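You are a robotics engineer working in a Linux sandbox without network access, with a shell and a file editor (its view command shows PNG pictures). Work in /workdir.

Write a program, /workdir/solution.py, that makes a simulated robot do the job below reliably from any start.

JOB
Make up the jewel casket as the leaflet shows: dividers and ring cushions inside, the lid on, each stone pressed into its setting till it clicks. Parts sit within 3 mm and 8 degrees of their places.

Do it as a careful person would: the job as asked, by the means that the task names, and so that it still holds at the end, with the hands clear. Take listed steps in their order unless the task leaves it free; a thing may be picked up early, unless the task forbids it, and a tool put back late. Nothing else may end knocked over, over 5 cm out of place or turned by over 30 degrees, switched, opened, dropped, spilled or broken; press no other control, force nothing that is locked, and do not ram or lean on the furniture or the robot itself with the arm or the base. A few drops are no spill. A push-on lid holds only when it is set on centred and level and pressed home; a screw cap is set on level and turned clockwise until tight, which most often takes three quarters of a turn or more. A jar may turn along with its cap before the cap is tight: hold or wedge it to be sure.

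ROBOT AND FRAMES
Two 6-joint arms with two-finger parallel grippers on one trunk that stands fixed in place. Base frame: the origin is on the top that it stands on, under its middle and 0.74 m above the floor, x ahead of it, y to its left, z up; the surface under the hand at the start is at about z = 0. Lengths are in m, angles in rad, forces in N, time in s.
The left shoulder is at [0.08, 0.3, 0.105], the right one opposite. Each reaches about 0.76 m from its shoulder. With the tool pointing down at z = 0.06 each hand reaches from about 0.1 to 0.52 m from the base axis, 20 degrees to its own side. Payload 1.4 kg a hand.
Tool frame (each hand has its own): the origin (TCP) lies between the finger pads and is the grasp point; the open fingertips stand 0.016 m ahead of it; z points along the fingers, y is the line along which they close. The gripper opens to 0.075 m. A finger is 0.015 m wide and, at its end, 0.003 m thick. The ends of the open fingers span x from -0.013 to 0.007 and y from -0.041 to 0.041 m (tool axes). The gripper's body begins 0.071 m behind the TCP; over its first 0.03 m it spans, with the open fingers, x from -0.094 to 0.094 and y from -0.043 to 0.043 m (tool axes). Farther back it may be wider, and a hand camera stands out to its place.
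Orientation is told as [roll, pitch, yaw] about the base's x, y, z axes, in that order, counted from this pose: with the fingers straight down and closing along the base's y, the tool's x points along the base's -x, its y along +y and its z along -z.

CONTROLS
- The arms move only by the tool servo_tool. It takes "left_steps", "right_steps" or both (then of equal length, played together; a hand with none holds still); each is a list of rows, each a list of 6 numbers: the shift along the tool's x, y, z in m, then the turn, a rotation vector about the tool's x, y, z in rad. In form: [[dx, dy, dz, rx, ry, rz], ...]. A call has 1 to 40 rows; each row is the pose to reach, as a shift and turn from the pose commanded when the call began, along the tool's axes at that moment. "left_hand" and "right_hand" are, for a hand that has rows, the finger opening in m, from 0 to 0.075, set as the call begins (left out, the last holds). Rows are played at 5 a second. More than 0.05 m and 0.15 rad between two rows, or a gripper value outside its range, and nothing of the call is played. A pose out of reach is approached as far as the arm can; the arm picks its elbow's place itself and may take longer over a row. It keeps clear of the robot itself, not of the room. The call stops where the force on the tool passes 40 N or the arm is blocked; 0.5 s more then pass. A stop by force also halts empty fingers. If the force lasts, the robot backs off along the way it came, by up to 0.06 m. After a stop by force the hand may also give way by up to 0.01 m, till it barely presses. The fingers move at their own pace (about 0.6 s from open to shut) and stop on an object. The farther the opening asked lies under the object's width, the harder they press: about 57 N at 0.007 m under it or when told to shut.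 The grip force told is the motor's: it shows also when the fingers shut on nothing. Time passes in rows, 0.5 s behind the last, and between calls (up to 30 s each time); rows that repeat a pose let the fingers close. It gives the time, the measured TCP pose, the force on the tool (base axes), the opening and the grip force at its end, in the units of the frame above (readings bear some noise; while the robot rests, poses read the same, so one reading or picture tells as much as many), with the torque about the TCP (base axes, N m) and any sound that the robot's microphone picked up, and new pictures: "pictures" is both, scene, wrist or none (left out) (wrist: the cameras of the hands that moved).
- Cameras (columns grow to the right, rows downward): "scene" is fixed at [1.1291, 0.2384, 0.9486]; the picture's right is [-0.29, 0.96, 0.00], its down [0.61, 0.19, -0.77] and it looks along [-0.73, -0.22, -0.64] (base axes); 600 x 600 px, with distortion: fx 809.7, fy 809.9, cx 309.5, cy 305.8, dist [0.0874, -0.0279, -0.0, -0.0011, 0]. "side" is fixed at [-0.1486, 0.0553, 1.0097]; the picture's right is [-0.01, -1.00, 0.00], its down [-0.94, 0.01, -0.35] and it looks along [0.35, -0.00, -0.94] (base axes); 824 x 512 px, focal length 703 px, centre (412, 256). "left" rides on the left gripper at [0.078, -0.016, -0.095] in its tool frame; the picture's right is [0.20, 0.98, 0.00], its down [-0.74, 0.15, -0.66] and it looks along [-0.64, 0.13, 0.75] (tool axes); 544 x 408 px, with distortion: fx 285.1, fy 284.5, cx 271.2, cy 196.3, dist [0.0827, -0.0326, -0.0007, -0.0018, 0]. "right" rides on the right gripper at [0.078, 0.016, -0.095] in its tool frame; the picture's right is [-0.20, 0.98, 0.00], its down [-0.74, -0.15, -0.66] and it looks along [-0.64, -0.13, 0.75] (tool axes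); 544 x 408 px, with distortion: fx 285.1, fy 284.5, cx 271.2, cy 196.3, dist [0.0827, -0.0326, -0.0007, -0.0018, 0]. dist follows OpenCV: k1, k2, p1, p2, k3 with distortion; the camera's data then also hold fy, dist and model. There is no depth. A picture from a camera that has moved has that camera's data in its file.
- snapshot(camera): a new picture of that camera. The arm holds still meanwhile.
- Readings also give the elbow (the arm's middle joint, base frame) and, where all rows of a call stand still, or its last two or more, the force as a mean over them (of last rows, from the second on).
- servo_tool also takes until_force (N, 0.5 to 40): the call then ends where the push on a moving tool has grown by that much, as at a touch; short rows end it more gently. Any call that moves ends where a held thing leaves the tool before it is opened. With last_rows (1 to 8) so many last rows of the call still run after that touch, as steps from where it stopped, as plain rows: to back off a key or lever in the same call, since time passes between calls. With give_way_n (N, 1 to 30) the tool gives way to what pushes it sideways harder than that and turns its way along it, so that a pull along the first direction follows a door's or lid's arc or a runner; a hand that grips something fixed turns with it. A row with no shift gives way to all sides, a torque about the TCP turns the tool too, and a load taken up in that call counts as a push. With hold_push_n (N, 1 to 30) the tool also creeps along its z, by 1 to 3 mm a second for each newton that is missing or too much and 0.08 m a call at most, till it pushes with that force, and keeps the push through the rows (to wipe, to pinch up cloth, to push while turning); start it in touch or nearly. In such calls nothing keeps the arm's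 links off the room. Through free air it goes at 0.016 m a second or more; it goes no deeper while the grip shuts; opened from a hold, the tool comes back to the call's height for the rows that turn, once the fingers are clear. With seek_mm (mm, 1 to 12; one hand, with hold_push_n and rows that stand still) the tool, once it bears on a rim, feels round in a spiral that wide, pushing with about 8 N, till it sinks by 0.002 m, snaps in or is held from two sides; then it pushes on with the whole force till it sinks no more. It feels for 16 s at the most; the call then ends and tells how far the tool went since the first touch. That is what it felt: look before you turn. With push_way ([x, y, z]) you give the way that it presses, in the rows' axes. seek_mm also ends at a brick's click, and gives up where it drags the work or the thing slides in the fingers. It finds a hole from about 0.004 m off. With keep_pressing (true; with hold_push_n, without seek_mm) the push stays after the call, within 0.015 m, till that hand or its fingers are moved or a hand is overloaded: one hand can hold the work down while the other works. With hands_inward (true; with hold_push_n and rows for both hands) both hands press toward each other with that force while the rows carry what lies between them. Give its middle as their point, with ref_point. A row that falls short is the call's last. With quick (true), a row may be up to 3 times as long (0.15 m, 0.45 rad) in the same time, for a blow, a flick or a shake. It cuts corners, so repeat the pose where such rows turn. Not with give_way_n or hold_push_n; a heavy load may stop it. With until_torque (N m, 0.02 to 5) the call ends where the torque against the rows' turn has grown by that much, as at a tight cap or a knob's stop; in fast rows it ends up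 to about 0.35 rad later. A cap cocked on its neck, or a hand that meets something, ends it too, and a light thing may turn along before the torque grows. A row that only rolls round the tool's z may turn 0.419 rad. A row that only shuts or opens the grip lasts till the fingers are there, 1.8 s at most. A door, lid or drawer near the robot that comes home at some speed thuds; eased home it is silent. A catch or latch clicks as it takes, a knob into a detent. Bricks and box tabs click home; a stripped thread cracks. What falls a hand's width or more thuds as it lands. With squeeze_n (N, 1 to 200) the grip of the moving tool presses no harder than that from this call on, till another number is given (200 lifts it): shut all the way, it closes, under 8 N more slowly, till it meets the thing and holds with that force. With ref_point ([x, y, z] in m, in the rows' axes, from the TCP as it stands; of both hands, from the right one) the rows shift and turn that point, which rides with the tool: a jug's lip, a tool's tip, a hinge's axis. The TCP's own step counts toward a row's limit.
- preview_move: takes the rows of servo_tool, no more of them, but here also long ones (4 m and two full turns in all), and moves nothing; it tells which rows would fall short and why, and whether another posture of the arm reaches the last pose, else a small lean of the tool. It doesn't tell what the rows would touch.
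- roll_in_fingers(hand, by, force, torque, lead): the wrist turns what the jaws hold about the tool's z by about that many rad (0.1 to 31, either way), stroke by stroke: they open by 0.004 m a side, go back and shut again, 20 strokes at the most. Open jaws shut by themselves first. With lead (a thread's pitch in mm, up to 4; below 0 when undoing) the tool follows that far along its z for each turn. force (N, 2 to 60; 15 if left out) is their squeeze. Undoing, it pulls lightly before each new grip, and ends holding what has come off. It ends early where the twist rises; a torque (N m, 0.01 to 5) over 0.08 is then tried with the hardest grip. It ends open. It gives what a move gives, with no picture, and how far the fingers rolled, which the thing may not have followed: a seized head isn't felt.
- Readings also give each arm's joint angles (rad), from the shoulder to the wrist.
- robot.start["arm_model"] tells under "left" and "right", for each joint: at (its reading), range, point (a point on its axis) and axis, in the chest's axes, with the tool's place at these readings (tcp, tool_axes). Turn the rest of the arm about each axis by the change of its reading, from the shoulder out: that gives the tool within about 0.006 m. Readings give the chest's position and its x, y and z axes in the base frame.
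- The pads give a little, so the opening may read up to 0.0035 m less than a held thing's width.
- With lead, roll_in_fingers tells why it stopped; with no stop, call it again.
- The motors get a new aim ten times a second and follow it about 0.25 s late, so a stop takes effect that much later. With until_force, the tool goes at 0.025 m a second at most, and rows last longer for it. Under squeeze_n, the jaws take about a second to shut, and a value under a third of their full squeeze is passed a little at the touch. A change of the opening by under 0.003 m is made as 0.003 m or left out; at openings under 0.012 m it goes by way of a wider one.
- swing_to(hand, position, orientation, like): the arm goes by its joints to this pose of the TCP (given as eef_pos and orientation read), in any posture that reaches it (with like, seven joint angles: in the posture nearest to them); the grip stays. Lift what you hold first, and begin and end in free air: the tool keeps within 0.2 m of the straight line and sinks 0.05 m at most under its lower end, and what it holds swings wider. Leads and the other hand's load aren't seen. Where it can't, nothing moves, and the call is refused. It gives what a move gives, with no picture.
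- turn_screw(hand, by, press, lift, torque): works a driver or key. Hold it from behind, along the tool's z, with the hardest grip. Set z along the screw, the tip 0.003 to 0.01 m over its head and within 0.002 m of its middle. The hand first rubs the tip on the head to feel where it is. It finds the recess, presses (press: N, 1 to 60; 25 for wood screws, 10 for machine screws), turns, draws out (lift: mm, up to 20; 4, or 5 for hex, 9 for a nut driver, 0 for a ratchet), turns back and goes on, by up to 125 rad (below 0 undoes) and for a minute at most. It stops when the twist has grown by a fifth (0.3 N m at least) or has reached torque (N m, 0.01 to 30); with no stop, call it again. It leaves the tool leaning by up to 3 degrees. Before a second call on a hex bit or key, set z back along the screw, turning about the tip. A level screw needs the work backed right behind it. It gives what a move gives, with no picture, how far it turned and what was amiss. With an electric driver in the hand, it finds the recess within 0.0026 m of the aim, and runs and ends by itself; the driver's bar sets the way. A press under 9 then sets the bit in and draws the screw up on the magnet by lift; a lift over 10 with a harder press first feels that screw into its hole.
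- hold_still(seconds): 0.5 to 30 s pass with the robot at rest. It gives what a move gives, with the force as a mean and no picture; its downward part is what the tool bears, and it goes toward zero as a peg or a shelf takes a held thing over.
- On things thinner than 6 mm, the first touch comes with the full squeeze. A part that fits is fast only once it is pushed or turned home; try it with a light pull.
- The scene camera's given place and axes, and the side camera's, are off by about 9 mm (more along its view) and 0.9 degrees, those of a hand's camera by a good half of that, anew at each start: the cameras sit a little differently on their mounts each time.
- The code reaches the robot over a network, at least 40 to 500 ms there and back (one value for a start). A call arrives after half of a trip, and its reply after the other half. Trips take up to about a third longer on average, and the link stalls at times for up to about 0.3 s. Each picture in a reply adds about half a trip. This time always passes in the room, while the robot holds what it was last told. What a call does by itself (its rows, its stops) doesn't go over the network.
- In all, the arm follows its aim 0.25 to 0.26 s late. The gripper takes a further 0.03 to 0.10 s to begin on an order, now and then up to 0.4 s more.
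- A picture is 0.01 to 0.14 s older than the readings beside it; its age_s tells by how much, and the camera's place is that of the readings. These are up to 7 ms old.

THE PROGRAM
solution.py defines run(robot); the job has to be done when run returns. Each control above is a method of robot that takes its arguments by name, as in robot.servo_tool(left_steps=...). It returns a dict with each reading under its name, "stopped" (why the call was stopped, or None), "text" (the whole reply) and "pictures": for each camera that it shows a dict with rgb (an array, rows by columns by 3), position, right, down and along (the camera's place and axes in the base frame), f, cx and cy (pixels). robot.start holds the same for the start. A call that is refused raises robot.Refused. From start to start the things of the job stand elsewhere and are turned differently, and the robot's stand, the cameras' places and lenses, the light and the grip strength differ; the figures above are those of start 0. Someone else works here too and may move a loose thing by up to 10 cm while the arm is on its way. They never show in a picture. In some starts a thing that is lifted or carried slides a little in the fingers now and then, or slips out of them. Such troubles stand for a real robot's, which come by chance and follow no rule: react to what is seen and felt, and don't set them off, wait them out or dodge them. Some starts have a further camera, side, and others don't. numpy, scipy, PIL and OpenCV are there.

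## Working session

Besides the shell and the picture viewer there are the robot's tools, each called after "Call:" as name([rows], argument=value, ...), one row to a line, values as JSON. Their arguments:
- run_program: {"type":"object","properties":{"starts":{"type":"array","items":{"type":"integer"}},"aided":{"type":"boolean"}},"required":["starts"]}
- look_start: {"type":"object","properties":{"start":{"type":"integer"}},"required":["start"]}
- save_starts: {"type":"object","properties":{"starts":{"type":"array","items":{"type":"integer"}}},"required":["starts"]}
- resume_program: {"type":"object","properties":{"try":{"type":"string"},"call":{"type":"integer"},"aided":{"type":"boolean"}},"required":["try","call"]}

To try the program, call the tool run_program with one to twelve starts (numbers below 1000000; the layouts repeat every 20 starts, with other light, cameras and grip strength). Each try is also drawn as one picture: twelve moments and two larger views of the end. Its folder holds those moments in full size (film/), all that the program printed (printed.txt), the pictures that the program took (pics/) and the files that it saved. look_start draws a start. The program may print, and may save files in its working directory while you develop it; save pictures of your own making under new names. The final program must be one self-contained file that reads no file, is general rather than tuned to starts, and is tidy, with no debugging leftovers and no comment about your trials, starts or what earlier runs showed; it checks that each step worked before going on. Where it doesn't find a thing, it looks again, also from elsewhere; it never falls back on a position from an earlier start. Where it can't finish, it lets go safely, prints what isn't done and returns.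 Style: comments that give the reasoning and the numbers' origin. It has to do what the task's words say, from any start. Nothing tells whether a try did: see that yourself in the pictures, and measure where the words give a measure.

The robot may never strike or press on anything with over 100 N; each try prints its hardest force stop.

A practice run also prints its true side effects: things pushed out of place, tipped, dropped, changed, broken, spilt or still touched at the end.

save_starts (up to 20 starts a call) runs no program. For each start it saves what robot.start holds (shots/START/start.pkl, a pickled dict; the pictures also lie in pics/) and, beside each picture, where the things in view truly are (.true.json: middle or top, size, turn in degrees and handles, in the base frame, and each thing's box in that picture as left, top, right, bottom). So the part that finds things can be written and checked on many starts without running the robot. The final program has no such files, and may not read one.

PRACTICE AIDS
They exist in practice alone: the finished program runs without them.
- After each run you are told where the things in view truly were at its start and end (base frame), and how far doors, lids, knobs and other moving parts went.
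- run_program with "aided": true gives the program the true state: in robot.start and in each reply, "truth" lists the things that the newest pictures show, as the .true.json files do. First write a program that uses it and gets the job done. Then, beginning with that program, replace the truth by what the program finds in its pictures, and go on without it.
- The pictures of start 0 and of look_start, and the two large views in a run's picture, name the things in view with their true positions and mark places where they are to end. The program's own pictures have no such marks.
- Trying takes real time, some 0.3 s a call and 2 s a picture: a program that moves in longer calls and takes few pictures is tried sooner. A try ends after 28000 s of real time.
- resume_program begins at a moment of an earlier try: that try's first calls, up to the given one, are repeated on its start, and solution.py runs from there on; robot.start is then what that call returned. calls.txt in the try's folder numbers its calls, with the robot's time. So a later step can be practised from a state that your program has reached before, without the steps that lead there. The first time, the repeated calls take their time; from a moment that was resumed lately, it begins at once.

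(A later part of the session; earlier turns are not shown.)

```bash
cd /workdir; cat src/40_arm.py; cat tmp/60_bench_v1.py
```

```text
# ---------------------------------------------------------------- moving an arm

WIDE_OPEN = 0.075
TRAVEL_HEIGHT = 0.115  # the fingertips then pass 2 cm over a stone on the knob of the closed lid
LIMIT_MARGIN = 0.025  # rad kept from a joint's end, so that small corrections remain possible
STIFFNESS = np.array([80, 80, 80, 10, 10, 10.0])  # N m per rad, from each joint's give under load
STEP = 2.5 * MM  # a little more than the joints' friction swallows
MOST_LAG = np.r_[3 * MM, 3 * MM, 2.5 * MM, np.full(3, 1.2 * DEG)]  # about 1.5 N and 0.2 N m


class Trouble(Exception):
    """A step did not work out; the text says what was seen or felt."""


def between(start, end, share):
    """The pose at this share of the straight way from one pose to another."""
    return start @ from_twist(np.multiply.outer(share, to_twist(inverse(start) @ end)))


class Arm:
    """One arm with its hand and camera. Its poses are the true ones, in the bench frame."""

    def __init__(self, robot, side):
        self.robot, self.side = robot, side
        self.chain = Chain(robot.start['arm_model'][side], np.array(robot.start['chest position']))
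        self.calibration = Calibration(self.chain)
        self.reply = robot.start
        self.angles = self._read_angles()
        self.aim = self.angles  # where the arm would be if nothing held it back
        self.thrust = np.zeros(6)  # the part of the aim that is meant as a push
        self.heard = ''
        self.load = None  # the part in the fingers
        picture = robot.start['pictures'][side]
        axes = np.column_stack([picture[key] for key in ('right', 'down', 'along')])
        camera = pose(picture['position'], Rotation.from_matrix(axes).as_rotvec())
        self.mount = inverse(self.chain.forward(self.angles)[0]) @ camera
        self.mount_doubt = spread(np.array([4, 4, 8]) * MM, 0.35 * DEG)
        self.mount_views = []
        self.gain = np.ones(3)
        self.placed = False  # whether it knows where the bench is

    def _read_angles(self):
        """The joint angles behind the read pose, which has more digits than they have."""
        roll, pitch, yaw = self.reply[self.side + '_orientation']
        rough = np.array(self.reply[self.side + '_joint angles'])[JOINTS]
        read = tool_pose(self.reply[self.side + '_eef_pos'], yaw, pitch, roll)
        exact, found = self.chain.solve(read, rough)
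        return exact if found else rough

    @property
    def tool(self):
        return self.calibration.tool(self.angles)

    @property
    def gap(self):
        return self.reply[self.side + '_finger_gap']

    @property
    def foot(self):
        """Where the arm's first axis stands."""
        return apply(self.calibration.ends()[0], self.chain.points[0]) * (1, 1, 0)

    # ------------------------------------------------------------ postures

    def margins(self, tools):
        return self.calibration.angles_for(tools)[1]

    def posture(self, target, margin=LIMIT_MARGIN):
        """Readings for a pose, or for the nearest with the same TCP. The wrist's pitch ends at
        88 degrees, so high or far away the fingers have to point outward."""
        axis = unit(np.cross(target[:3, 3] - self.foot, UP))
        leans = np.arange(0, 70, 2)[:, None] * DEG
        leaning = pose(target[:3, 3], axis * leans) @ pose(-target[:3, 3]) @ target
        angles, margins = self.calibration.angles_for(leaning)
        angles[:, 5] = np.clip(angles[:, 5], *(self.chain.limits[5] + (0.03, -0.03)))
        usable = (margins != -1) & (self.chain.margin(angles) > margin)
        if not usable.any():
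            raise Trouble(f'the {self.side} arm cannot reach that far')
        return angles[usable.argmax()]

    def aim_at(self, point, distance, roll=0.0):
        """Readings that point the fingers at a point from this far, as upright as possible, or
        None. The camera's clearest view is of what lies that way."""
        outward = point - self.foot
        leans = np.arange(0, 55, 5)[:, None] * DEG
        tools = (pose(point, unit(np.cross(outward, UP)) * leans)
                 @ tool_pose(UP * distance, np.arctan2(outward[1], outward[0]) + roll))
        angles, margins = self.calibration.angles_for(tools)
        usable = (margins > LIMIT_MARGIN) & (tools[:, 2, 3] > TRAVEL_HEIGHT - 5 * MM)
        return angles[usable.argmax()] if usable.any() else None

    def _joint_steps(self, start, end, stride):
        """Even steps between two postures, short enough for servo_tool's 0.05 m and 0.15 rad."""
        probes = self.chain.forward(np.linspace(start, end, 9))[0]
        moves = to_twist(inverse(probes[:-1]) @ probes[1:])
        count = 8 * max(length(moves[:, :3]).max() / stride, length(moves[:, 3:]).max() / 0.13)
        return list(np.linspace(start, end, int(count) + 2)[1:])

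    def _route(self, stations):
        """Readings that lead by the joints through some postures without sagging on the way."""
        path = [self.angles]
        for station in stations:
            for step in self._joint_steps(path[-1], station, 0.1):
                place = self.calibration.tool(step)
                sagging = TRAVEL_HEIGHT - 5 * MM - place[2, 3]
                lifted = self.posture(raised(place, sagging)) if sagging > 0 else step
                path += self._joint_steps(path[-1], lifted, 0.035)
        return path[1:]

    # ------------------------------------------------------------ calls to the robot

    def send(self, rows, gap=None, **options):
        """One call of servo_tool."""
        options[self.side + '_steps'] = np.asarray(rows, float).tolist()
        if gap is not None:
            options[self.side + '_hand'] = float(np.clip(gap, 0, WIDE_OPEN))
        self.reply = self.robot.servo_tool(**options)
        angles = self._read_angles()
        self.calibration.travel(angles - self.angles)
        self.angles = angles
        self.heard += str(self.reply.get('heard') or '')
        if self.reply['stopped']:  # the robot then takes the measured pose as its command
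            self.aim, self.thrust = self.angles, np.zeros(6)
            raise Trouble(f'the {self.side} arm was {self.reply["stopped"]}')

    def set_gap(self, gap, **options):
        """The fingers take up to 1 s from open to shut, and start up to 0.5 s late."""
        self.send(np.zeros((3 + int(abs(self.gap - gap) / 0.015), 6)), gap, **options)

    def _follow(self, path, **options):
        """Plays a list of joint readings. Rows count from the last command."""
        for first in range(0, len(path), 20):
            steps = np.array(path[first:first + 20])
            origin = inverse(self.chain.forward(self.aim)[0])
            self.send(to_twist(origin @ self.chain.forward(steps)[0]), **options)
            self.aim = steps[-1]

    def _fly(self, path, **options):
        """In free air the rows are counted from the read pose, which cancels the sag so far."""
        self.aim, self.thrust = self.angles + self.thrust, np.zeros(6)
        self._follow(path, **options)

    # ------------------------------------------------------------ through free air

    def move(self, target, stride=0.015, **options):
        """Goes straight to a pose, with the fingers leaning where the reach requires it."""
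        start, path = self.tool, [self.angles]
        count = int(length(target[:3, 3] - start[:3, 3]) / stride) + 1
        for place in between(start, target, np.arange(1, count + 1) / count):
            path += self._joint_steps(path[-1], self.posture(place, 0.003), 1.3 * stride)
        self._fly(path[1:], **options)

    def rise(self):
        missing = TRAVEL_HEIGHT - self.tool[2, 3]
        if missing > 4 * MM:
            self.move(raised(self.tool, missing), stride=0.02)

    def swing(self, angles, obstacles, **options):
        """Goes to a posture above all that lies on the bench. The joints' own way is an arc; if
        that comes near something tall, the hand goes by a point nearer to the shoulder."""
        self.rise()
        hand = hand_points(WIDE_OPEN)
        halfway = self.calibration.tool((self.angles + angles) / 2)
        inward = unit((self.foot - halfway[:3, 3]) * (1, 1, 0))
        routes = []
        for detour in (0, 0.04, 0.08, -0.05):
            via = [self.posture(pose(inward * detour + UP * 0.02) @ halfway)] if detour else []
            path = self._route(via + [angles])
            room = clearance(self.calibration.tool(np.array(path)), hand, obstacles)
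            routes.append((room.min(), path))
            if room.min() > min(0.015, room[0], room[-1]) - MM:
                break
        self._fly(max(routes, key=lambda route: route[0])[1], **options)

    def travel(self, target, obstacles, **options):
        """Goes to a pose from straight above."""
        above = raised(target, max(TRAVEL_HEIGHT - target[2, 3], 0))
        self.swing(self.posture(above), obstacles, **options)
        self.move(target, stride=0.02)

    # ------------------------------------------------------------ in and near touch

    def creep(self, target, force=0.0):
        """A small, exact move that is safe in touch, with a downward push in N.

        Friction leaves the arm short of its aim, so that lag is added to the next aim; but only
        up to a limit, lest the push on whatever blocks the way add up. The push itself comes
        from aiming each joint as far ahead as its stiffness needs for its share of the force.
        """
        slope = self.chain.jacobian(self.angles)[1]
        lag = np.clip(slope @ (self.aim - self.thrust - self.angles), -MOST_LAG, MOST_LAG)
        angles, margin = self.calibration.angles_for(target, self.angles)
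        if margin < -0.03:
            raise Trouble(f'the {self.side} arm cannot reach that far')
        self.thrust = -force * slope[2] / STIFFNESS
        aim = angles + np.linalg.solve(slope, lag) + self.thrust
        self._follow(self._joint_steps(self.aim, aim, 0.012) + [aim])

    def ease(self):
        """Takes every push back; else the hand would spring as soon as the fingers open."""
        path = self._joint_steps(self.aim, self.angles, 0.012)
        self.thrust = np.zeros(6)
        self._follow(path)

    def lower(self, target, feel=()):
        """Goes down to a pose in small steps. As no joint reverses on the way, the tool keeps
        within 0.3 mm of the line. Where it comes to bear on something, it rubs toward each of
        the given shifts in turn until it sinks again. Gives the height that is left."""
        shifts, aside, stalls = iter(feel), np.zeros(3), 0
        for _ in range(80):
            left = self.tool[2, 3] - target[2, 3]
            if left < 0.5 * MM:
                break
            self.creep(pose(aside + UP * max(left - STEP, 0)) @ target, min(stalls, 1))
            sunk = left - (self.tool[2, 3] - target[2, 3])
            note('      lower', self, target, left=round(left * 1e3, 1), sunk=round(sunk * 1e3, 1), aside=aside * 1e3)  #D
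            stalls = 0 if sunk > min(0.7 * MM, left / 2) else stalls + 1
            if sunk > 1.2 * MM and aside.any():
                aside = (self.tool[:3, 3] - target[:3, 3]) * (1, 1, 0)
            if stalls >= 2 and left < 1.5 * MM:
                break
            if stalls >= 3 and stalls % 2:
                aside = next(shifts, None)
                if aside is None:
                    break
        return self.tool[2, 3] - target[2, 3]

    # ------------------------------------------------------------ the camera

    def _view(self, picture, tool, gap):
        view = View(picture, self.gain)
        view.camera = tool @ self.mount
        for corners in [solid.corners for solid in finger_solids(gap)] + [HAND_FACE]:
            view.block_out(apply(tool, corners))
        return view

    def picture(self):
        """A view from the hand's camera, posed as the calibration expects."""
        self.send(np.zeros((1, 6)), pictures='wrist')
        view = self._view(self.reply['pictures'][self.side], self.tool, self.gap)
        self._calibrate_mount(view)
        return view

    def blank_view(self):
        """The geometry of a view with open fingers, in the tool frame, for planning."""
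        return self._view(self.robot.start['pictures'][self.side], np.eye(4), WIDE_OPEN)

    def _calibrate_mount(self, view):
        """The camera sits some millimetres off its stated place; the empty fingers show where.
        A few views at different openings fix it to about 0.1 mm."""
        opening = round(self.gap, 2)
        if self.load is not None or self.gap < 0.01 or self.mount_views.count(opening) >= 3:
            return
        in_hand = copy.copy(view)
        in_hand.camera, in_hand.blocked = self.mount, np.zeros_like(view.blocked)
        fit = Fit([in_hand], finger_solids(self.gap), np.eye(4), self.mount_doubt,
                  (6, 3, 2) if self.mount_views else (30, 20, 12, 6, 3, 2), hidden_on_fingers)
        if fit.share > 0.35:
            self.mount, self.mount_doubt = inverse(fit.place) @ self.mount, fit.covariance
            self.mount_views.append(opening)
            view.camera = self.tool @ self.mount
            view.blocked = self._view(self.reply['pictures'][self.side], self.tool, self.gap).blocked

    def balance_colours(self, view):
        """Scales the colour channels so that the mat always looks the same, whatever the light."""
        colours, valid, points = view.plan(MAT_TOP, (0, 0), MAT_HALF - 0.01, 4 * MM)
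        valid &= (np.abs(points[..., :2]) > (0.065, 0.09)).any(-1) & is_mat(colours)
        if valid.sum() > 100:
            change = MAT_COLOUR / np.median(colours[valid], axis=0)
            self.gain = self.gain * change
            view.rgb *= change.astype(np.float32)


# ---------------------------------------------------------------- the bench

class Bench:
    """What is known of the bench and the things on it, and the looking that keeps it known."""

    def __init__(self, robot):
        self.arms = [Arm(robot, 'right'), Arm(robot, 'left')]
        self.casket = np.eye(4)
        self.casket_untouched = True
        self.leaflet = None
        self.parts = []

    # ------------------------------------------------------------ keeping the arms calibrated

    def look(self, arm):
        """Takes a picture and corrects the arm's calibration by the board's outlines in it."""
        view = arm.picture()
        arm.calibrate_mount(view)
        self._track(arm, view)
        return view

    def _track(self, arm, view):
        marks = [MAT, FRAME] + ([OPENING] + RIBS if self.casket_untouched else [])
        doubt = arm.calibration.doubt(arm.angles)
        ahead = carry_twist(pose(-apply(arm.tool, (0, 0, 0.05))))[:3]
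        pixels = np.sqrt(np.linalg.eigvalsh(ahead @ doubt @ ahead.T).max()) * view.focal[0] / 0.2
        reaches = [reach for reach in (20, 14, 10) if reach < 5 * pixels] + [6, 4, 3, 2, 2]
        fit = Fit([view], marks, np.eye(4), doubt, reaches, hidden_on_bench)
        if fit.count > 40 and fit.share > 0.4:
            arm.calibration.correct(arm.angles, fit)
            view.camera = arm.tool @ arm.mount
        return fit

    def find_board(self, arm):
        """Finds the casket from the base frame; from then on the arm works in the bench frame."""
        known = [apply(inverse(other.calibration.base), (0, 0, 0)) for other in self.arms
                 if other.placed]
        # Both arms must reach the casket, so it stands near the middle line, about 0.3 m ahead.
        guesses = known + [np.array([0.29, y, 0]) for y in (-0.07, 0.08, -0.22, 0.22)]
        for _ in range(9):
            angles = arm.aim_at(guesses.pop(0), 0.17) if guesses else None
            if angles is None:
                continue
            arm.swing(angles, gap=WIDE_OPEN)
            view = arm.picture()
            arm.calibrate_mount(view)
            place, share = spot_casket(view, (0.3, 0))
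            fit = Fit([view], [OPENING, FRAME], place, spread(0.01, 0.08), (14, 10, 7, 5, 3),
                      hidden_on_bench)
            if share > 0.6 and fit.share > 0.5:
                middle = apply(fit.place, UP * 0.03)
                arm.calibration.base = inverse(flat(*middle[:2], 0, yaw_of(fit.place)))
                arm.placed = True
                view.camera = arm.tool @ arm.mount
                self._track(arm, view)
                arm.balance_colours(view)
                return view
            if share > 0.15:
                guesses.insert(0, place[:3, 3])
        raise Trouble(f'the {arm.side} camera did not find the casket')

    # ------------------------------------------------------------ what is in the way

    def furniture(self):
        """The tall things. Until the leaflet is located, it counts as wide and near."""
        base = self.arms[0].calibration.base
        things = [Obstacle(base, 0.05, None, 0, 0.045), Obstacle(base, 0.04, None, 0, 0.095),
                  Obstacle(base, 0.022, None, 0, 1.0)]  # the mast between the arms
        for arm in self.arms:
            foot = pose(arm.foot)
            things += [Obstacle(foot, 0.04, None, 0, 0.06), Obstacle(foot, 0.06, None, 0.06, 0.16)]
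        place, half_width = (flat(0.135, 0), 0.3) if self.leaflet is None else (self.leaflet, 0.212)
        slab = place @ pose(turn=(0, LEAFLET_LEAN, 0)) @ pose((0.1, 0, 0))
        return things + [Obstacle(slab, 0.1, half_width, -0.1, LEAFLET_LENGTH)]

    def park(self, arm):
        """Brings an arm out to its own side, clear of the other one."""
        outward = 1 if arm.side == 'left' else -1
        place = tool_pose(arm.foot + (0.14, outward * 0.1, 0.15), outward * 0.6)
        if np.linalg.norm(arm.tool[:3, 3] - place[:3, 3]) > 0.03:
            arm.swing(arm.lean_to_reach(place))

    def use(self, arm):
        for other in self.arms:
            if other is not arm:
                self.park(other)

    # ------------------------------------------------------------ searching

    def _seen_from(self, arm, angles, cells):
        """Which cells a view from this posture would show close and clear."""
        view = arm.blank_view(arm.calibration.tool(angles))
        near = np.linalg.norm(cells - view.eye, axis=1) < 0.38
        pixels = view.project(cells)
        shown = view.shows(pixels + np.array([(0, 0), (9, 0), (-9, 0), (0, 9)])[:, None], 14).all(0)
        return shown & near & ~behind_block(cells, view.eye, CASKET_BODY * (1.25, 1.15, 1))

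    def viewpoints(self, interest):
        """Yields an arm and a posture at a time, each showing the most of what is still unseen.
        The interest is a function that gives a weight for each place on the table."""
        cells = np.array(list(itertools.product(np.arange(-0.26, 0.27, 0.02),
                                                np.arange(-0.5, 0.51, 0.02), [0.012])))
        furniture = self.furniture()
        weights = interest(cells) * np.all([thing.distance(cells) > 0 for thing in furniture], 0)
        options = []
        for arm, x, y, roll in itertools.product(self.arms, (-0.16, -0.07, 0.02, 0.1),
                                                 np.arange(-0.4, 0.41, 0.1), (-1.3, 0, 1.3)):
            aim = np.array([x, y, 0])
            angles = arm.aim_at(aim, 0.16, roll)
            if angles is None or not 0.1 < np.linalg.norm(aim - arm.foot) < 0.46:
                continue
            if clearance(apply(arm.calibration.tool(angles), hand_points(WIDE_OPEN)),
                         furniture) > 0.025:
                options.append((arm, angles, self._seen_from(arm, angles, cells)))
        last = None
        while options:
            gains = [weights[seen].sum() * (1.5 if arm is last else 1) for arm, _, seen in options]
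            last, angles, seen = options.pop(int(np.argmax(gains)))
            weights = np.where(seen, weights * 0.1, weights)
            yield last, angles
```

```bash
cd /workdir; cat dev/build.sh dev/logtail.py dev/common.py dev/data.py dev/pics.py dev/x3.py; cat tmp/h.py; python3 tmp/a.py
```

```text
#!/bin/bash
# usage: build.sh [experiment file]; none -> final
cd /workdir
if [ -z "$1" ]; then cat src/[0-9]*.py > solution.py; else cat src/[0-9]*.py dev/$1.py dev/logtail.py > solution.py; fi
python3 -m py_compile solution.py && wc -l solution.py


import pickle, traceback, time
class Logged:
    def __init__(s,r): s.r=r; s.start=r.start; s.Refused=r.Refused; s.log=[('start',{},r.start,'')]; s.tag=''; s.truth=r.start.get('truth')
    def __getattr__(s,n):
        def f(**k):
            o=getattr(s.r,n)(**k); s.log.append((n,k,o,s.tag))
            if o.get('pictures') and 'truth' in o: s.truth=o['truth']
            return o
        return f
np.set_printoptions(suppress=True,linewidth=200,precision=2)
def run(robot):
    global LOG
    LOG=Logged(robot); t=time.process_time()
    try: experiment(LOG)
    except Exception: print(traceback.format_exc()[-1500:])
    print('calls',len(LOG.log),'pics',sum(len(l[2].get('pictures') or ()) for l in LOG.log),'cpu %.0f'%(time.process_time()-t))
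    pickle.dump(LOG.log,open('log.pkl','wb'))
import sys,glob,pickle,os
sys.path.insert(0,'/workdir/dev')
for _f in sorted(glob.glob('/workdir/src/[0-9]*.py')): exec(compile(open(_f).read(),_f,'exec'),globals())
from mont import mont
np.set_printoptions(suppress=True,linewidth=200,precision=3)
def mount0(h):
    s=1 if h=='right' else -1
    z=np.array([-.6435,-s*.1335,.7537]);x=np.array([-s*.2028,.9792,0]);M=pose([.0778,s*.0162,-.095]);M[:3,:3]=Rotation.from_matrix(np.c_[x,np.cross(z,x),z]).as_matrix();return M
def readpose(o,h): r=o[h+'_orientation']; return tool_pose(o[h+'_eef_pos'],r[2],r[1],r[0])
def overlay(view,items,s=1.5,crop=None,gamma=.8,text=''):
    x0,y0,x1,y1=crop or (0,0,544,300)
    im=cv2.resize((255*(np.clip(view.rgb[y0:y1,x0:x1,::-1],0,255)/255.)**gamma).astype('uint8'),None,fx=s,fy=s,interpolation=cv2.INTER_CUBIC)
    for solids,place in items:
        for so in solids:
            p,_=outline(apply(place,so.corners),view.eye,3/285/s*1.5)
            for u in view.project(p):
                u=(u-[x0,y0]+.5)*s-.5
                if 0<=u[0]<im.shape[1]-1 and 0<=u[1]<im.shape[0]-1: im[int(round(u[1])),int(round(u[0]))]=(0,255,255)
    cv2.putText(im,str(text),(3,13),0,.45,(0,255,255),1)
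    return im
# loads the collected views
exec(open('/workdir/dev/common.py').read())
def load(run):
    L=pickle.load(open(f'/workdir/runs/{run}/log.pkl','rb')); V,T,o=pickle.load(open(f'/workdir/runs/{run}/views.pkl','rb')); out=[]
    for d in V:
        v=View(L[d['i']][2]['pictures'][d['side']],d['gain']); v.camera=d['camera']; v.tag=d['tag']; v.side=d['side']; v.tool=d['tool']; v.i=d['i']
        for c in [s.corners for s in finger_solids(d['gap'])]+[HAND_FACE]: v.block_out(apply(d['tool'],c))
        out.append(v)
    for t in T: t['c']=np.array(t['centre'])-o
    return out,T
RUNS=['009_start0','009_start4','009_start10','009_start12','010_start2','010_start5','010_start6','010_start15','010_start19']
import sys,pickle,cv2,numpy as np
sys.path.insert(0,'/workdir/dev');from mont import mont
# pics.py RUN cols scale crop(x0,y0,x1,y1|-) idx...
L=pickle.load(open(f'/workdir/runs/{sys.argv[1]}/log.pkl','rb'));ims=[];s=float(sys.argv[3]);c=(0,0,544,408) if sys.argv[4]=='-' else eval(sys.argv[4])
for i in sys.argv[5:]:
    for h,p in L[int(i)][2]['pictures'].items():
        im=cv2.resize((255*(p['rgb'][c[1]:c[3],c[0]:c[2],::-1]/255.)**.75).astype('uint8'),None,fx=s,fy=s,interpolation=cv2.INTER_CUBIC if s>=1 else cv2.INTER_AREA);cv2.putText(im,f'{i} {L[int(i)][3]}',(3,13),0,.45,(0,255,255),1);ims.append(im)
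mont(ims,'/workdir/tmp/m.png',int(sys.argv[2]))


def experiment(robot):
    B=Bench(robot); V=[]; T={}
    origin=np.array([t for t in robot.start['truth'] if 'long' in t['name']][0]['centre'])+[.085,-.2,-.023]
    def upd():
        for t in robot.truth: T[t['name'],tuple(np.round(t['centre'],2))]=t
    def keep(a,v,tag): V.append(dict(side=a.side,i=len(robot.log)-1,tag=tag,camera=v.camera,tool=a.tool,gap=a.gap,gain=a.gain)); upd()
    upd()
    for a in B.arms:
        a.calibrate_mount(View(robot.start['pictures'][a.side],a.gain)); v=B.find_board(a); keep(a,v,'boot'); print(a.side,'gain',a.gain,len(robot.log)); B.park(a)
    core=lambda c: ((np.abs(c[:,0])<.2)&(np.abs(c[:,1])<.41))*1.
    for k,(a,q) in zip(range(9),B.viewpoints(core)):
        B.use(a); a.swing(q); v=a.picture(); a.calibrate_mount(v); t0=a.tool; F=B._track(a,v); keep(a,v,'survey')
        print('survey',a.side,a.tool[:3,3]*1e3,'n %d share %.2f'%(F.count,F.share),to_twist(inverse(t0)@a.tool)*[1e3,1e3,1e3,57,57,57])
    rng=np.random.default_rng(1); done=[]
    for t in sorted(T.values(),key=lambda t:t['centre'][1]):
        if not any(n in t['name'] for n in('stone','cushion','lid')) or any(np.linalg.norm(np.subtract(t['centre'],d))<.01 for d in done): continue
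        done.append(t['centre']); c=np.array(t['centre'])-origin; a=min(B.arms,key=lambda a:np.linalg.norm(c-a.foot)); B.use(a); n=0; r0=rng.uniform(-.6,.6)
        if 'stone' in t['name'] and t['tilt']==0 and rng.random()<.5: continue
        for roll,ahead in [(r0+.6,.05),(r0-.6,0)]+[(rng.uniform(-1.7,1.7),rng.uniform(0,.06)) for _ in range(20)]:
            h=np.arctan2(*(c-a.foot)[1::-1])+roll; P=tool_pose(c+[-ahead*np.cos(h),-ahead*np.sin(h),.075 if 'lid' in t['name'] else .06],h); q=a.lean_to_reach(P)
            if q is None: continue
            P=a.calibration.tool(q)
            if clearance(apply(P,hand_points(.075)),B.furniture()+[Obstacle(np.eye(4),.05,.07,0,.046)])<.012: continue
            a.travel(P); keep(a,B.look(a),t['name']); n+=1
            if n==2: break
    for a in B.arms: B.park(a)
    pickle.dump((V,list(T.values()),origin),open('views.pkl','wb'))
exec(open('/workdir/dev/data.py').read())
import time
def cab(a,b): return stack(*[(oval(a*s,b*s,20),z) for s,z in((1,0),(1,9.7),(.9,10.9),(.7,12.2),(.4,13.3),(.1,14))])
def lap(h0,top,cut,half): return stack((cut_square(half,cut),0),(cut_square(half,cut),h0),(cut_square(top,cut*top/half),14))
def cush(r,a,b,h):
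    d=unit(np.array(list(itertools.product((0,.5,1),repeat=3)))[1:]); s=np.array(list(itertools.product((-1,1),repeat=3)))
    return (((np.array([a,b,h/2])-r+d*r)[None]*s[:,None]).reshape(-1,3)+[0,0,h/2])*MM
SH={'turquoise':(cab(6.9,6.9),[0]),'amethyst':(cab(7.9,7.9),[0]),'carnelian':(cab(11,7),[0,45,90,135]),'lapis':(lap(8.5,2.7,1.8,7.2),[0,30,60]),'cushion':(cush(4.2,19.4,17.7,19.3),[0,45,90,135])}
def rough(C,P,bs):
    pts=np.vstack([np.c_[oval(*(C[:,:2].max(0)*k),12),np.zeros(12)] for k in(.2,.45,.7)]); out=[]
    for b in bs:
        c=-unit(b.eye-P[:3,3])@P[:3,2]
        if c>.35: g=b.view.sample(b.view.project(apply(P,pts))[None])[0].sum(1); out.append((round(float(c),1),round(float(g.std()/g.mean()),3)))
    return out
for run in RUNS:
  V,T=load(run); done=[]
  for k,v in enumerate(V):
    name=[n for n in SH if n in v.tag]
    if not name: continue
    name=name[0]
    if name=='cushion' and run!='009_start0': continue
    t=min([t for t in T if t['name']==v.tag],key=lambda t:np.linalg.norm(t['c'][:2]-v.tool[:2,3]))
    if any(t is d for d in done): continue
    done.append(t); bs=[b for w in V[k:k+2] for b in find_blobs(w,name) if np.linalg.norm(np.cross(t['c']-b.eye,b.ray))<.008]
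    if not bs: print(run,k,name,'none'); continue
    for b in bs:
        if t['c'][2]<.015 and name!='cushion': b.drop_planes_behind(block(-124.8,123.6,-309,308.4,0,12),np.linalg.norm(t['c']-b.eye))
    C,spins=SH[name]; mid=C.mean(0)*0+[0,0,C[:,2].max()/2]; t0=time.time()
    ups=[pose(t['c'])@flat(0,0,0,s*DEG)@pose(-mid) for s in spins]
    P0,c0=fit_blobs(C,bs,ups,spread(.005,[.002,.002,.5]),np.array([0,.012]))
    G=[pose(t['c'])@flat(0,0,0,az*DEG)@pose(turn=(0,ti*DEG,0))@flat(0,0,0,s*DEG)@pose(-mid) for ti in ((0,35) if name=='cushion' else (45,90,135,180)) for az in (range(0,360,45) if 0<ti<180 else [0]) for s in spins]
    P,c=fit_blobs(C,bs,G,spread(.005,.4),np.array([0,.012])); o=np.argsort(c); b=P[o[0]]
    far=[j for j in o if P[j][:3,2]@b[:3,2]<np.cos(35*DEG)]
    print(run[4:],k,name[:4],'T%d y%d'%(t['tilt'],t['yaw']),'up %.0f y%.0f'%(c0.min(),yaw_of(P0[c0.argmin()])/DEG),'| best %.0f tilt %.0f '%(c[o[0]],tilt_of(b)/DEG),'| other %.0f tilt %.0f'%(c[far[0]],tilt_of(P[far[0]])/DEG) if far else '',rough(C,b,bs),rough(C,P[far[0]],bs) if far else '','<<<' if (t['tilt']>0) else '')
0 LF (511,33,133 y-90) B LID (317,-148,27 y165) LD (180,202,23 y-90) SD (275,137,23 y0) (275,192,23 y0) C (319,340,10 y5) (373,263,22 y162) t (120,4,7 y-2) (171,-193,19 y-165) (334,15,19 y-134) (390,-327,7 y124) c (116,-94,7 y39) (164,-317,7 y158) l (252,-278,19 y-131) (357,-276,19 y-128) a (431,-275,8 y-115 T90) 
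1 LF (572,-146,133 y-93) B LID (377,-273,27 y-90) LD (230,102,23 y-90) SD (325,37,23 y0) (325,92,23 y0) C (248,209,22 y103) (299,134,22 y-121) t (240,-32,19 y163) (246,-380,19 y-165) (247,-84,19 y-97) (295,-283,19 y122) c (163,-336,7 y-80) (209,-396,19 y-52) l (298,-193,19 y-177) (404,-365,19 y179) a (299,-237,19 y136) 
2 LF B (315,2,29 y-90) LID (377,-173,27 y-90) LD (230,202,23 y-90) SD (325,137,23 y0) (325,192,23 y0) C (266,325,18 y162 T41) (450,314,18 y87 T36) t (146,-176,7 y-80 T90) (193,-241,19 y-16) (342,94,19 y124) (388,-69,19 y-176) c (220,-49,19 y149) (250,-335,7 y60) l (308,-147,19 y89) (405,-283,19 y-161) a (490,-281,7 y177) 
3 LF B (315,-48,29 y-90) LID (377,-223,27 y-90) LD (230,152,23 y-90) SD (325,87,23 y0) (325,142,23 y0) C (271,278,16 y-174 T26) (439,223,22 y-42) t (206,-39,19 y0) (227,20,19 y-95) (234,-357,19 y-155) (389,8,19 y5) c (157,-253,7 y166) (314,-336,19 y61) l (346,-322,19 y99) (388,-74,19 y119) a (413,-334,19 y-156) 
4 LF B (315,2,29 y-90) LID (377,-173,27 y-90) LD (230,202,23 y-90) SD (325,137,23 y0) (325,192,23 y0) C (176,270,18 y-106 T30) (395,253,22 y27) t (146,-203,7 y-80) (234,-25,19 y53) (259,-324,7 y69) (266,-132,19 y-113) c (200,53,19 y51) (396,-327,7 y-69 T90) l (301,-324,7 y124) (348,-337,7 y5 T180) a (445,-315,7 y-147) 
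5 LF (523,-64,133 y-90) B LID (384,-433,23 y16 T12) LD (180,102,23 y-90) SD (275,37,23 y0) (275,92,23 y0) C (222,201,22 y-115) (384,226,18 y-50 T20) t (126,-355,7 y74) (144,20,19 y-163) (187,-422,7 y-169) (258,-323,19 y68) c (126,-133,7 y105) (245,-390,19 y-122) l (213,-378,19 y-83) (338,-73,19 y-174) a (156,-424,7 y-47) 
6 LF (555,42,133 y-91) B LID (377,-173,27 y-90) LD (230,202,23 y-90) SD (325,137,23 y0) (325,192,23 y0) C (287,299,22 y76) (377,300,22 y-102) t (149,218,7 y20) (163,-253,7 y-24) (390,46,19 y7) (393,-323,7 y61) c (178,-91,7 y-61 T90) (343,-331,7 y52) l (280,-123,19 y-90) (412,-272,19 y-129) a (326,-294,19 y-108) 
7 LF B LID (331,-373,27 y-135) LD (230,2,23 y-90) SD (325,-63,23 y0) (325,-8,23 y0) C (176,91,18 y71 T35) (415,139,14 y151 T15) t (197,-424,19 y-22) (218,-202,19 y-174) (365,-544,7 y-2 T90) (373,-480,19 y-130) c (165,-197,7 y-100) (437,-533,7 y90) l (265,-526,7 y50) a (336,-480,19 y-113) 
8 LF B (315,2,29 y-90) LID (377,-173,27 y-90) LD (230,202,23 y-90) SD (325,137,23 y0) (325,192,23 y0) C (283,297,22 y31) (353,300,22 y93) t (160,-93,7 y94) (213,-190,19 y117) (260,-317,7 y-73) (301,-231,19 y-77) c (153,18,7 y72) (314,-280,19 y-54) l (421,-270,19 y-89) a (407,-303,19 y167) 
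9 LF (527,-48,133 y-87) B LID (309,-203,27 y96) LD (180,152,23 y-90) SD (275,87,23 y0) (275,142,23 y0) C (246,242,22 y136) (354,189,22 y-47) t (124,-56,7 y-70) (183,-225,19 y2) (217,-377,7 y-56) (230,-269,19 y-74) c (170,-44,19 y-10) (172,-384,7 y-48) l (274,-325,19 y142) (277,59,19 y140) a (380,-410,7 y72) 
10 LF B (315,-98,29 y-90) LID (377,-273,27 y-90) LD (230,102,23 y-90) SD (325,37,23 y0) (325,92,23 y0) C (372,206,22 y174) (452,149,18 y-12 T25) t (147,-268,7 y180) (228,1,19 y140) (287,-427,7 y-132) (329,-447,7 y180 T90) c (168,-185,7 y48) (410,-434,7 y-143) l (284,-194,19 y-135) (389,11,19 y85) a (468,-388,8 y161 T136) 
11 LF B LID (380,-360,27 y85) LD (230,2,23 y-90) SD (325,-63,23 y0) (325,-8,23 y0) C (200,111,22 y-91) (402,104,22 y-32) t (181,-209,7 y-13) (231,-505,19 y-17) (236,-373,19 y-41) (398,-524,7 y120) c (177,-133,7 y-90 T90) (301,-433,19 y-14) l (262,-432,19 y162) (301,-320,19 y-89) a (420,-470,19 y53) 
12 LF B (315,2,29 y-90) LID (377,-173,27 y-90) LD (230,202,23 y-90) SD (325,137,23 y0) (325,192,23 y0) C (302,284,22 y-46) (411,336,16 y56 T21) t (144,-224,7 y-4) (158,-141,7 y-16) (309,-96,19 y104) (379,-285,19 y-91) c (160,-3,7 y-66) (390,-318,12 y93 T44) l (217,-336,7 y-176) (308,-189,19 y41) a (285,-334,7 y90) 
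13 LF B (315,52,29 y-90) LID (386,-123,27 y-114) LD (230,252,23 y-90) SD (325,187,23 y0) (325,242,23 y0) C (274,321,22 y21) (434,353,22 y13) t (163,73,7 y8) (234,-8,19 y-166) (296,-254,19 y-147) (393,-247,19 y21) c (229,104,19 y-178) (269,-71,19 y-13) l (269,-169,19 y-163) (429,-279,7 y-178) a (201,-275,7 y130) 
14 LF (569,-76,133 y-95) B LID (377,-273,27 y-90) LD (230,102,23 y-90) SD (325,37,23 y0) (325,92,23 y0) C (356,169,22 y-124) (368,240,10 y-149) t (156,-219,7 y146) (170,-93,7 y-33) (223,-384,19 y-35) (255,-437,7 y21) c (156,-342,7 y106) (202,-427,7 y-12) l (349,-398,19 y82) (388,-406,19 y-104) a (283,-291,19 y-156) 
15 LF B (315,2,29 y-90) LID (377,-173,27 y-90) LD (230,202,23 y-90) SD (325,137,23 y0) (325,192,23 y0) C (264,330,16 y12 T26) (410,321,18 y-171 T31) t (164,-230,7 y-30) (175,-102,7 y17) (208,-284,19 y27) (405,-306,19 y-134) c (150,-85,7 y120 T90) (358,-340,7 y-28 T90) l (208,-333,7 y51) (314,-298,19 y-5) a (261,-175,19 y-87) 
16 LF (521,-123,133 y-91) B LID (327,-273,27 y-90) LD (180,102,23 y-90) SD (275,37,23 y0) (275,92,23 y0) C (294,195,22 y-122) (401,175,18 y-5 T28) t (143,-189,19 y159) (169,-130,19 y14) (223,-192,19 y118) (259,-273,19 y18) c (185,-191,19 y92) (366,-430,7 y38) l (164,-405,19 y-117) (190,-435,7 y-83) a (325,-395,19 y77) 
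17 LF B (315,2,29 y-90) LID (377,-173,27 y-90) LD (230,202,23 y-90) SD (325,137,23 y0) (325,192,23 y0) C (224,321,19 y46 T24) (387,252,22 y-2) t (197,-202,19 y16) (220,-21,19 y-65) (384,-287,19 y-109) (425,-299,19 y-147) c (158,-156,7 y-152) (260,-241,19 y41) l (342,-328,7 y132) (433,-262,19 y-99) a (330,-294,19 y-5) 
18 LF B (315,2,29 y-90) LID (377,-173,27 y-90) LD (230,202,23 y-90) SD (325,137,23 y0) (325,192,23 y0) C (300,277,22 y-54) (387,336,16 y132 T15) t (197,-185,19 y178) (221,31,19 y86) (284,-213,19 y170) (411,-325,7 y155) c (179,10,7 y-94 T90) (269,-264,19 y11) l (260,-102,19 y77) (359,-265,19 y149) a (338,-331,7 y26) 
19 LF B (265,52,29 y-90) LID (327,-123,27 y-90) LD (180,252,23 y-90) SD (275,187,23 y0) (275,242,23 y0) C (277,389,10 y102) (384,335,22 y110) t (127,-76,7 y89 T90) (154,-24,19 y75) (252,-275,7 y29 T132) (270,-227,19 y26) c (105,177,7 y-177) (225,158,19 y-4) l (259,-105,19 y-177) (343,-282,7 y175) a (309,-273,7 y-13) 
```

View /workdir/start0/pics/000_scene.png

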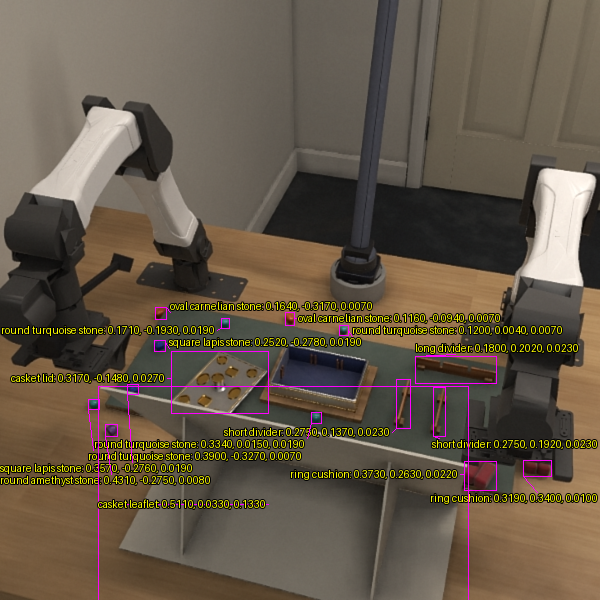

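```bash
cd /workdir; cat dev/x2.py; cat tmp/k.py; ls runs/008_start8 runs/009_start0
```

```text
QUIET=1
def experiment(robot):
    B=XB(robot); B.boot()
    a=B.arms['left']; dividers(B,a); cushions(B,a); B.park(a); B.marks=[MAT,FRAME]
    a=B.arms['right']; lid(B,a); z=[t for t in robot.truth if 'lid' in t['name']][0]['centre'][2]-.015
    R=np.arange(12)*np.pi/6
    stone(B,a,'turq',0,flat(-.029,-.05,z+.0085),7,R,R)
    stone(B,a,'lapis',0,flat(0,-.036,z+.0085),7,R[::3],R[::3])
    B.park(a)
# lid + divider + leaflet spotting test
exec(open('/workdir/dev/data.py').read())
V,T=load(sys.argv[1]); ims=[]
for v in V[:11]:
    c,ok,p=v.plan(.021,(0,0),(.25,.45),.002)
    g=np.clip((-blueness(c)-.9*redness(c)-.1)/.3,0,1)*ok; d=(redness(c)>.15)&(blueness(c)<-.15)&ok
    ims.append(np.dstack([d*120,g*255,g*255+d*0]).astype('uint8')+(ok*20).astype('uint8')[...,None]*(g<.9)[...,None])
mont(ims,'tmp/m.png',4)
runs/008_start8:
calls.txt
film
film.png
log.pkl
pics
printed.txt
solution.py

runs/009_start0:
calls.txt
film
film.png
log.pkl
pics
printed.txt
solution.py
views.pkl
```

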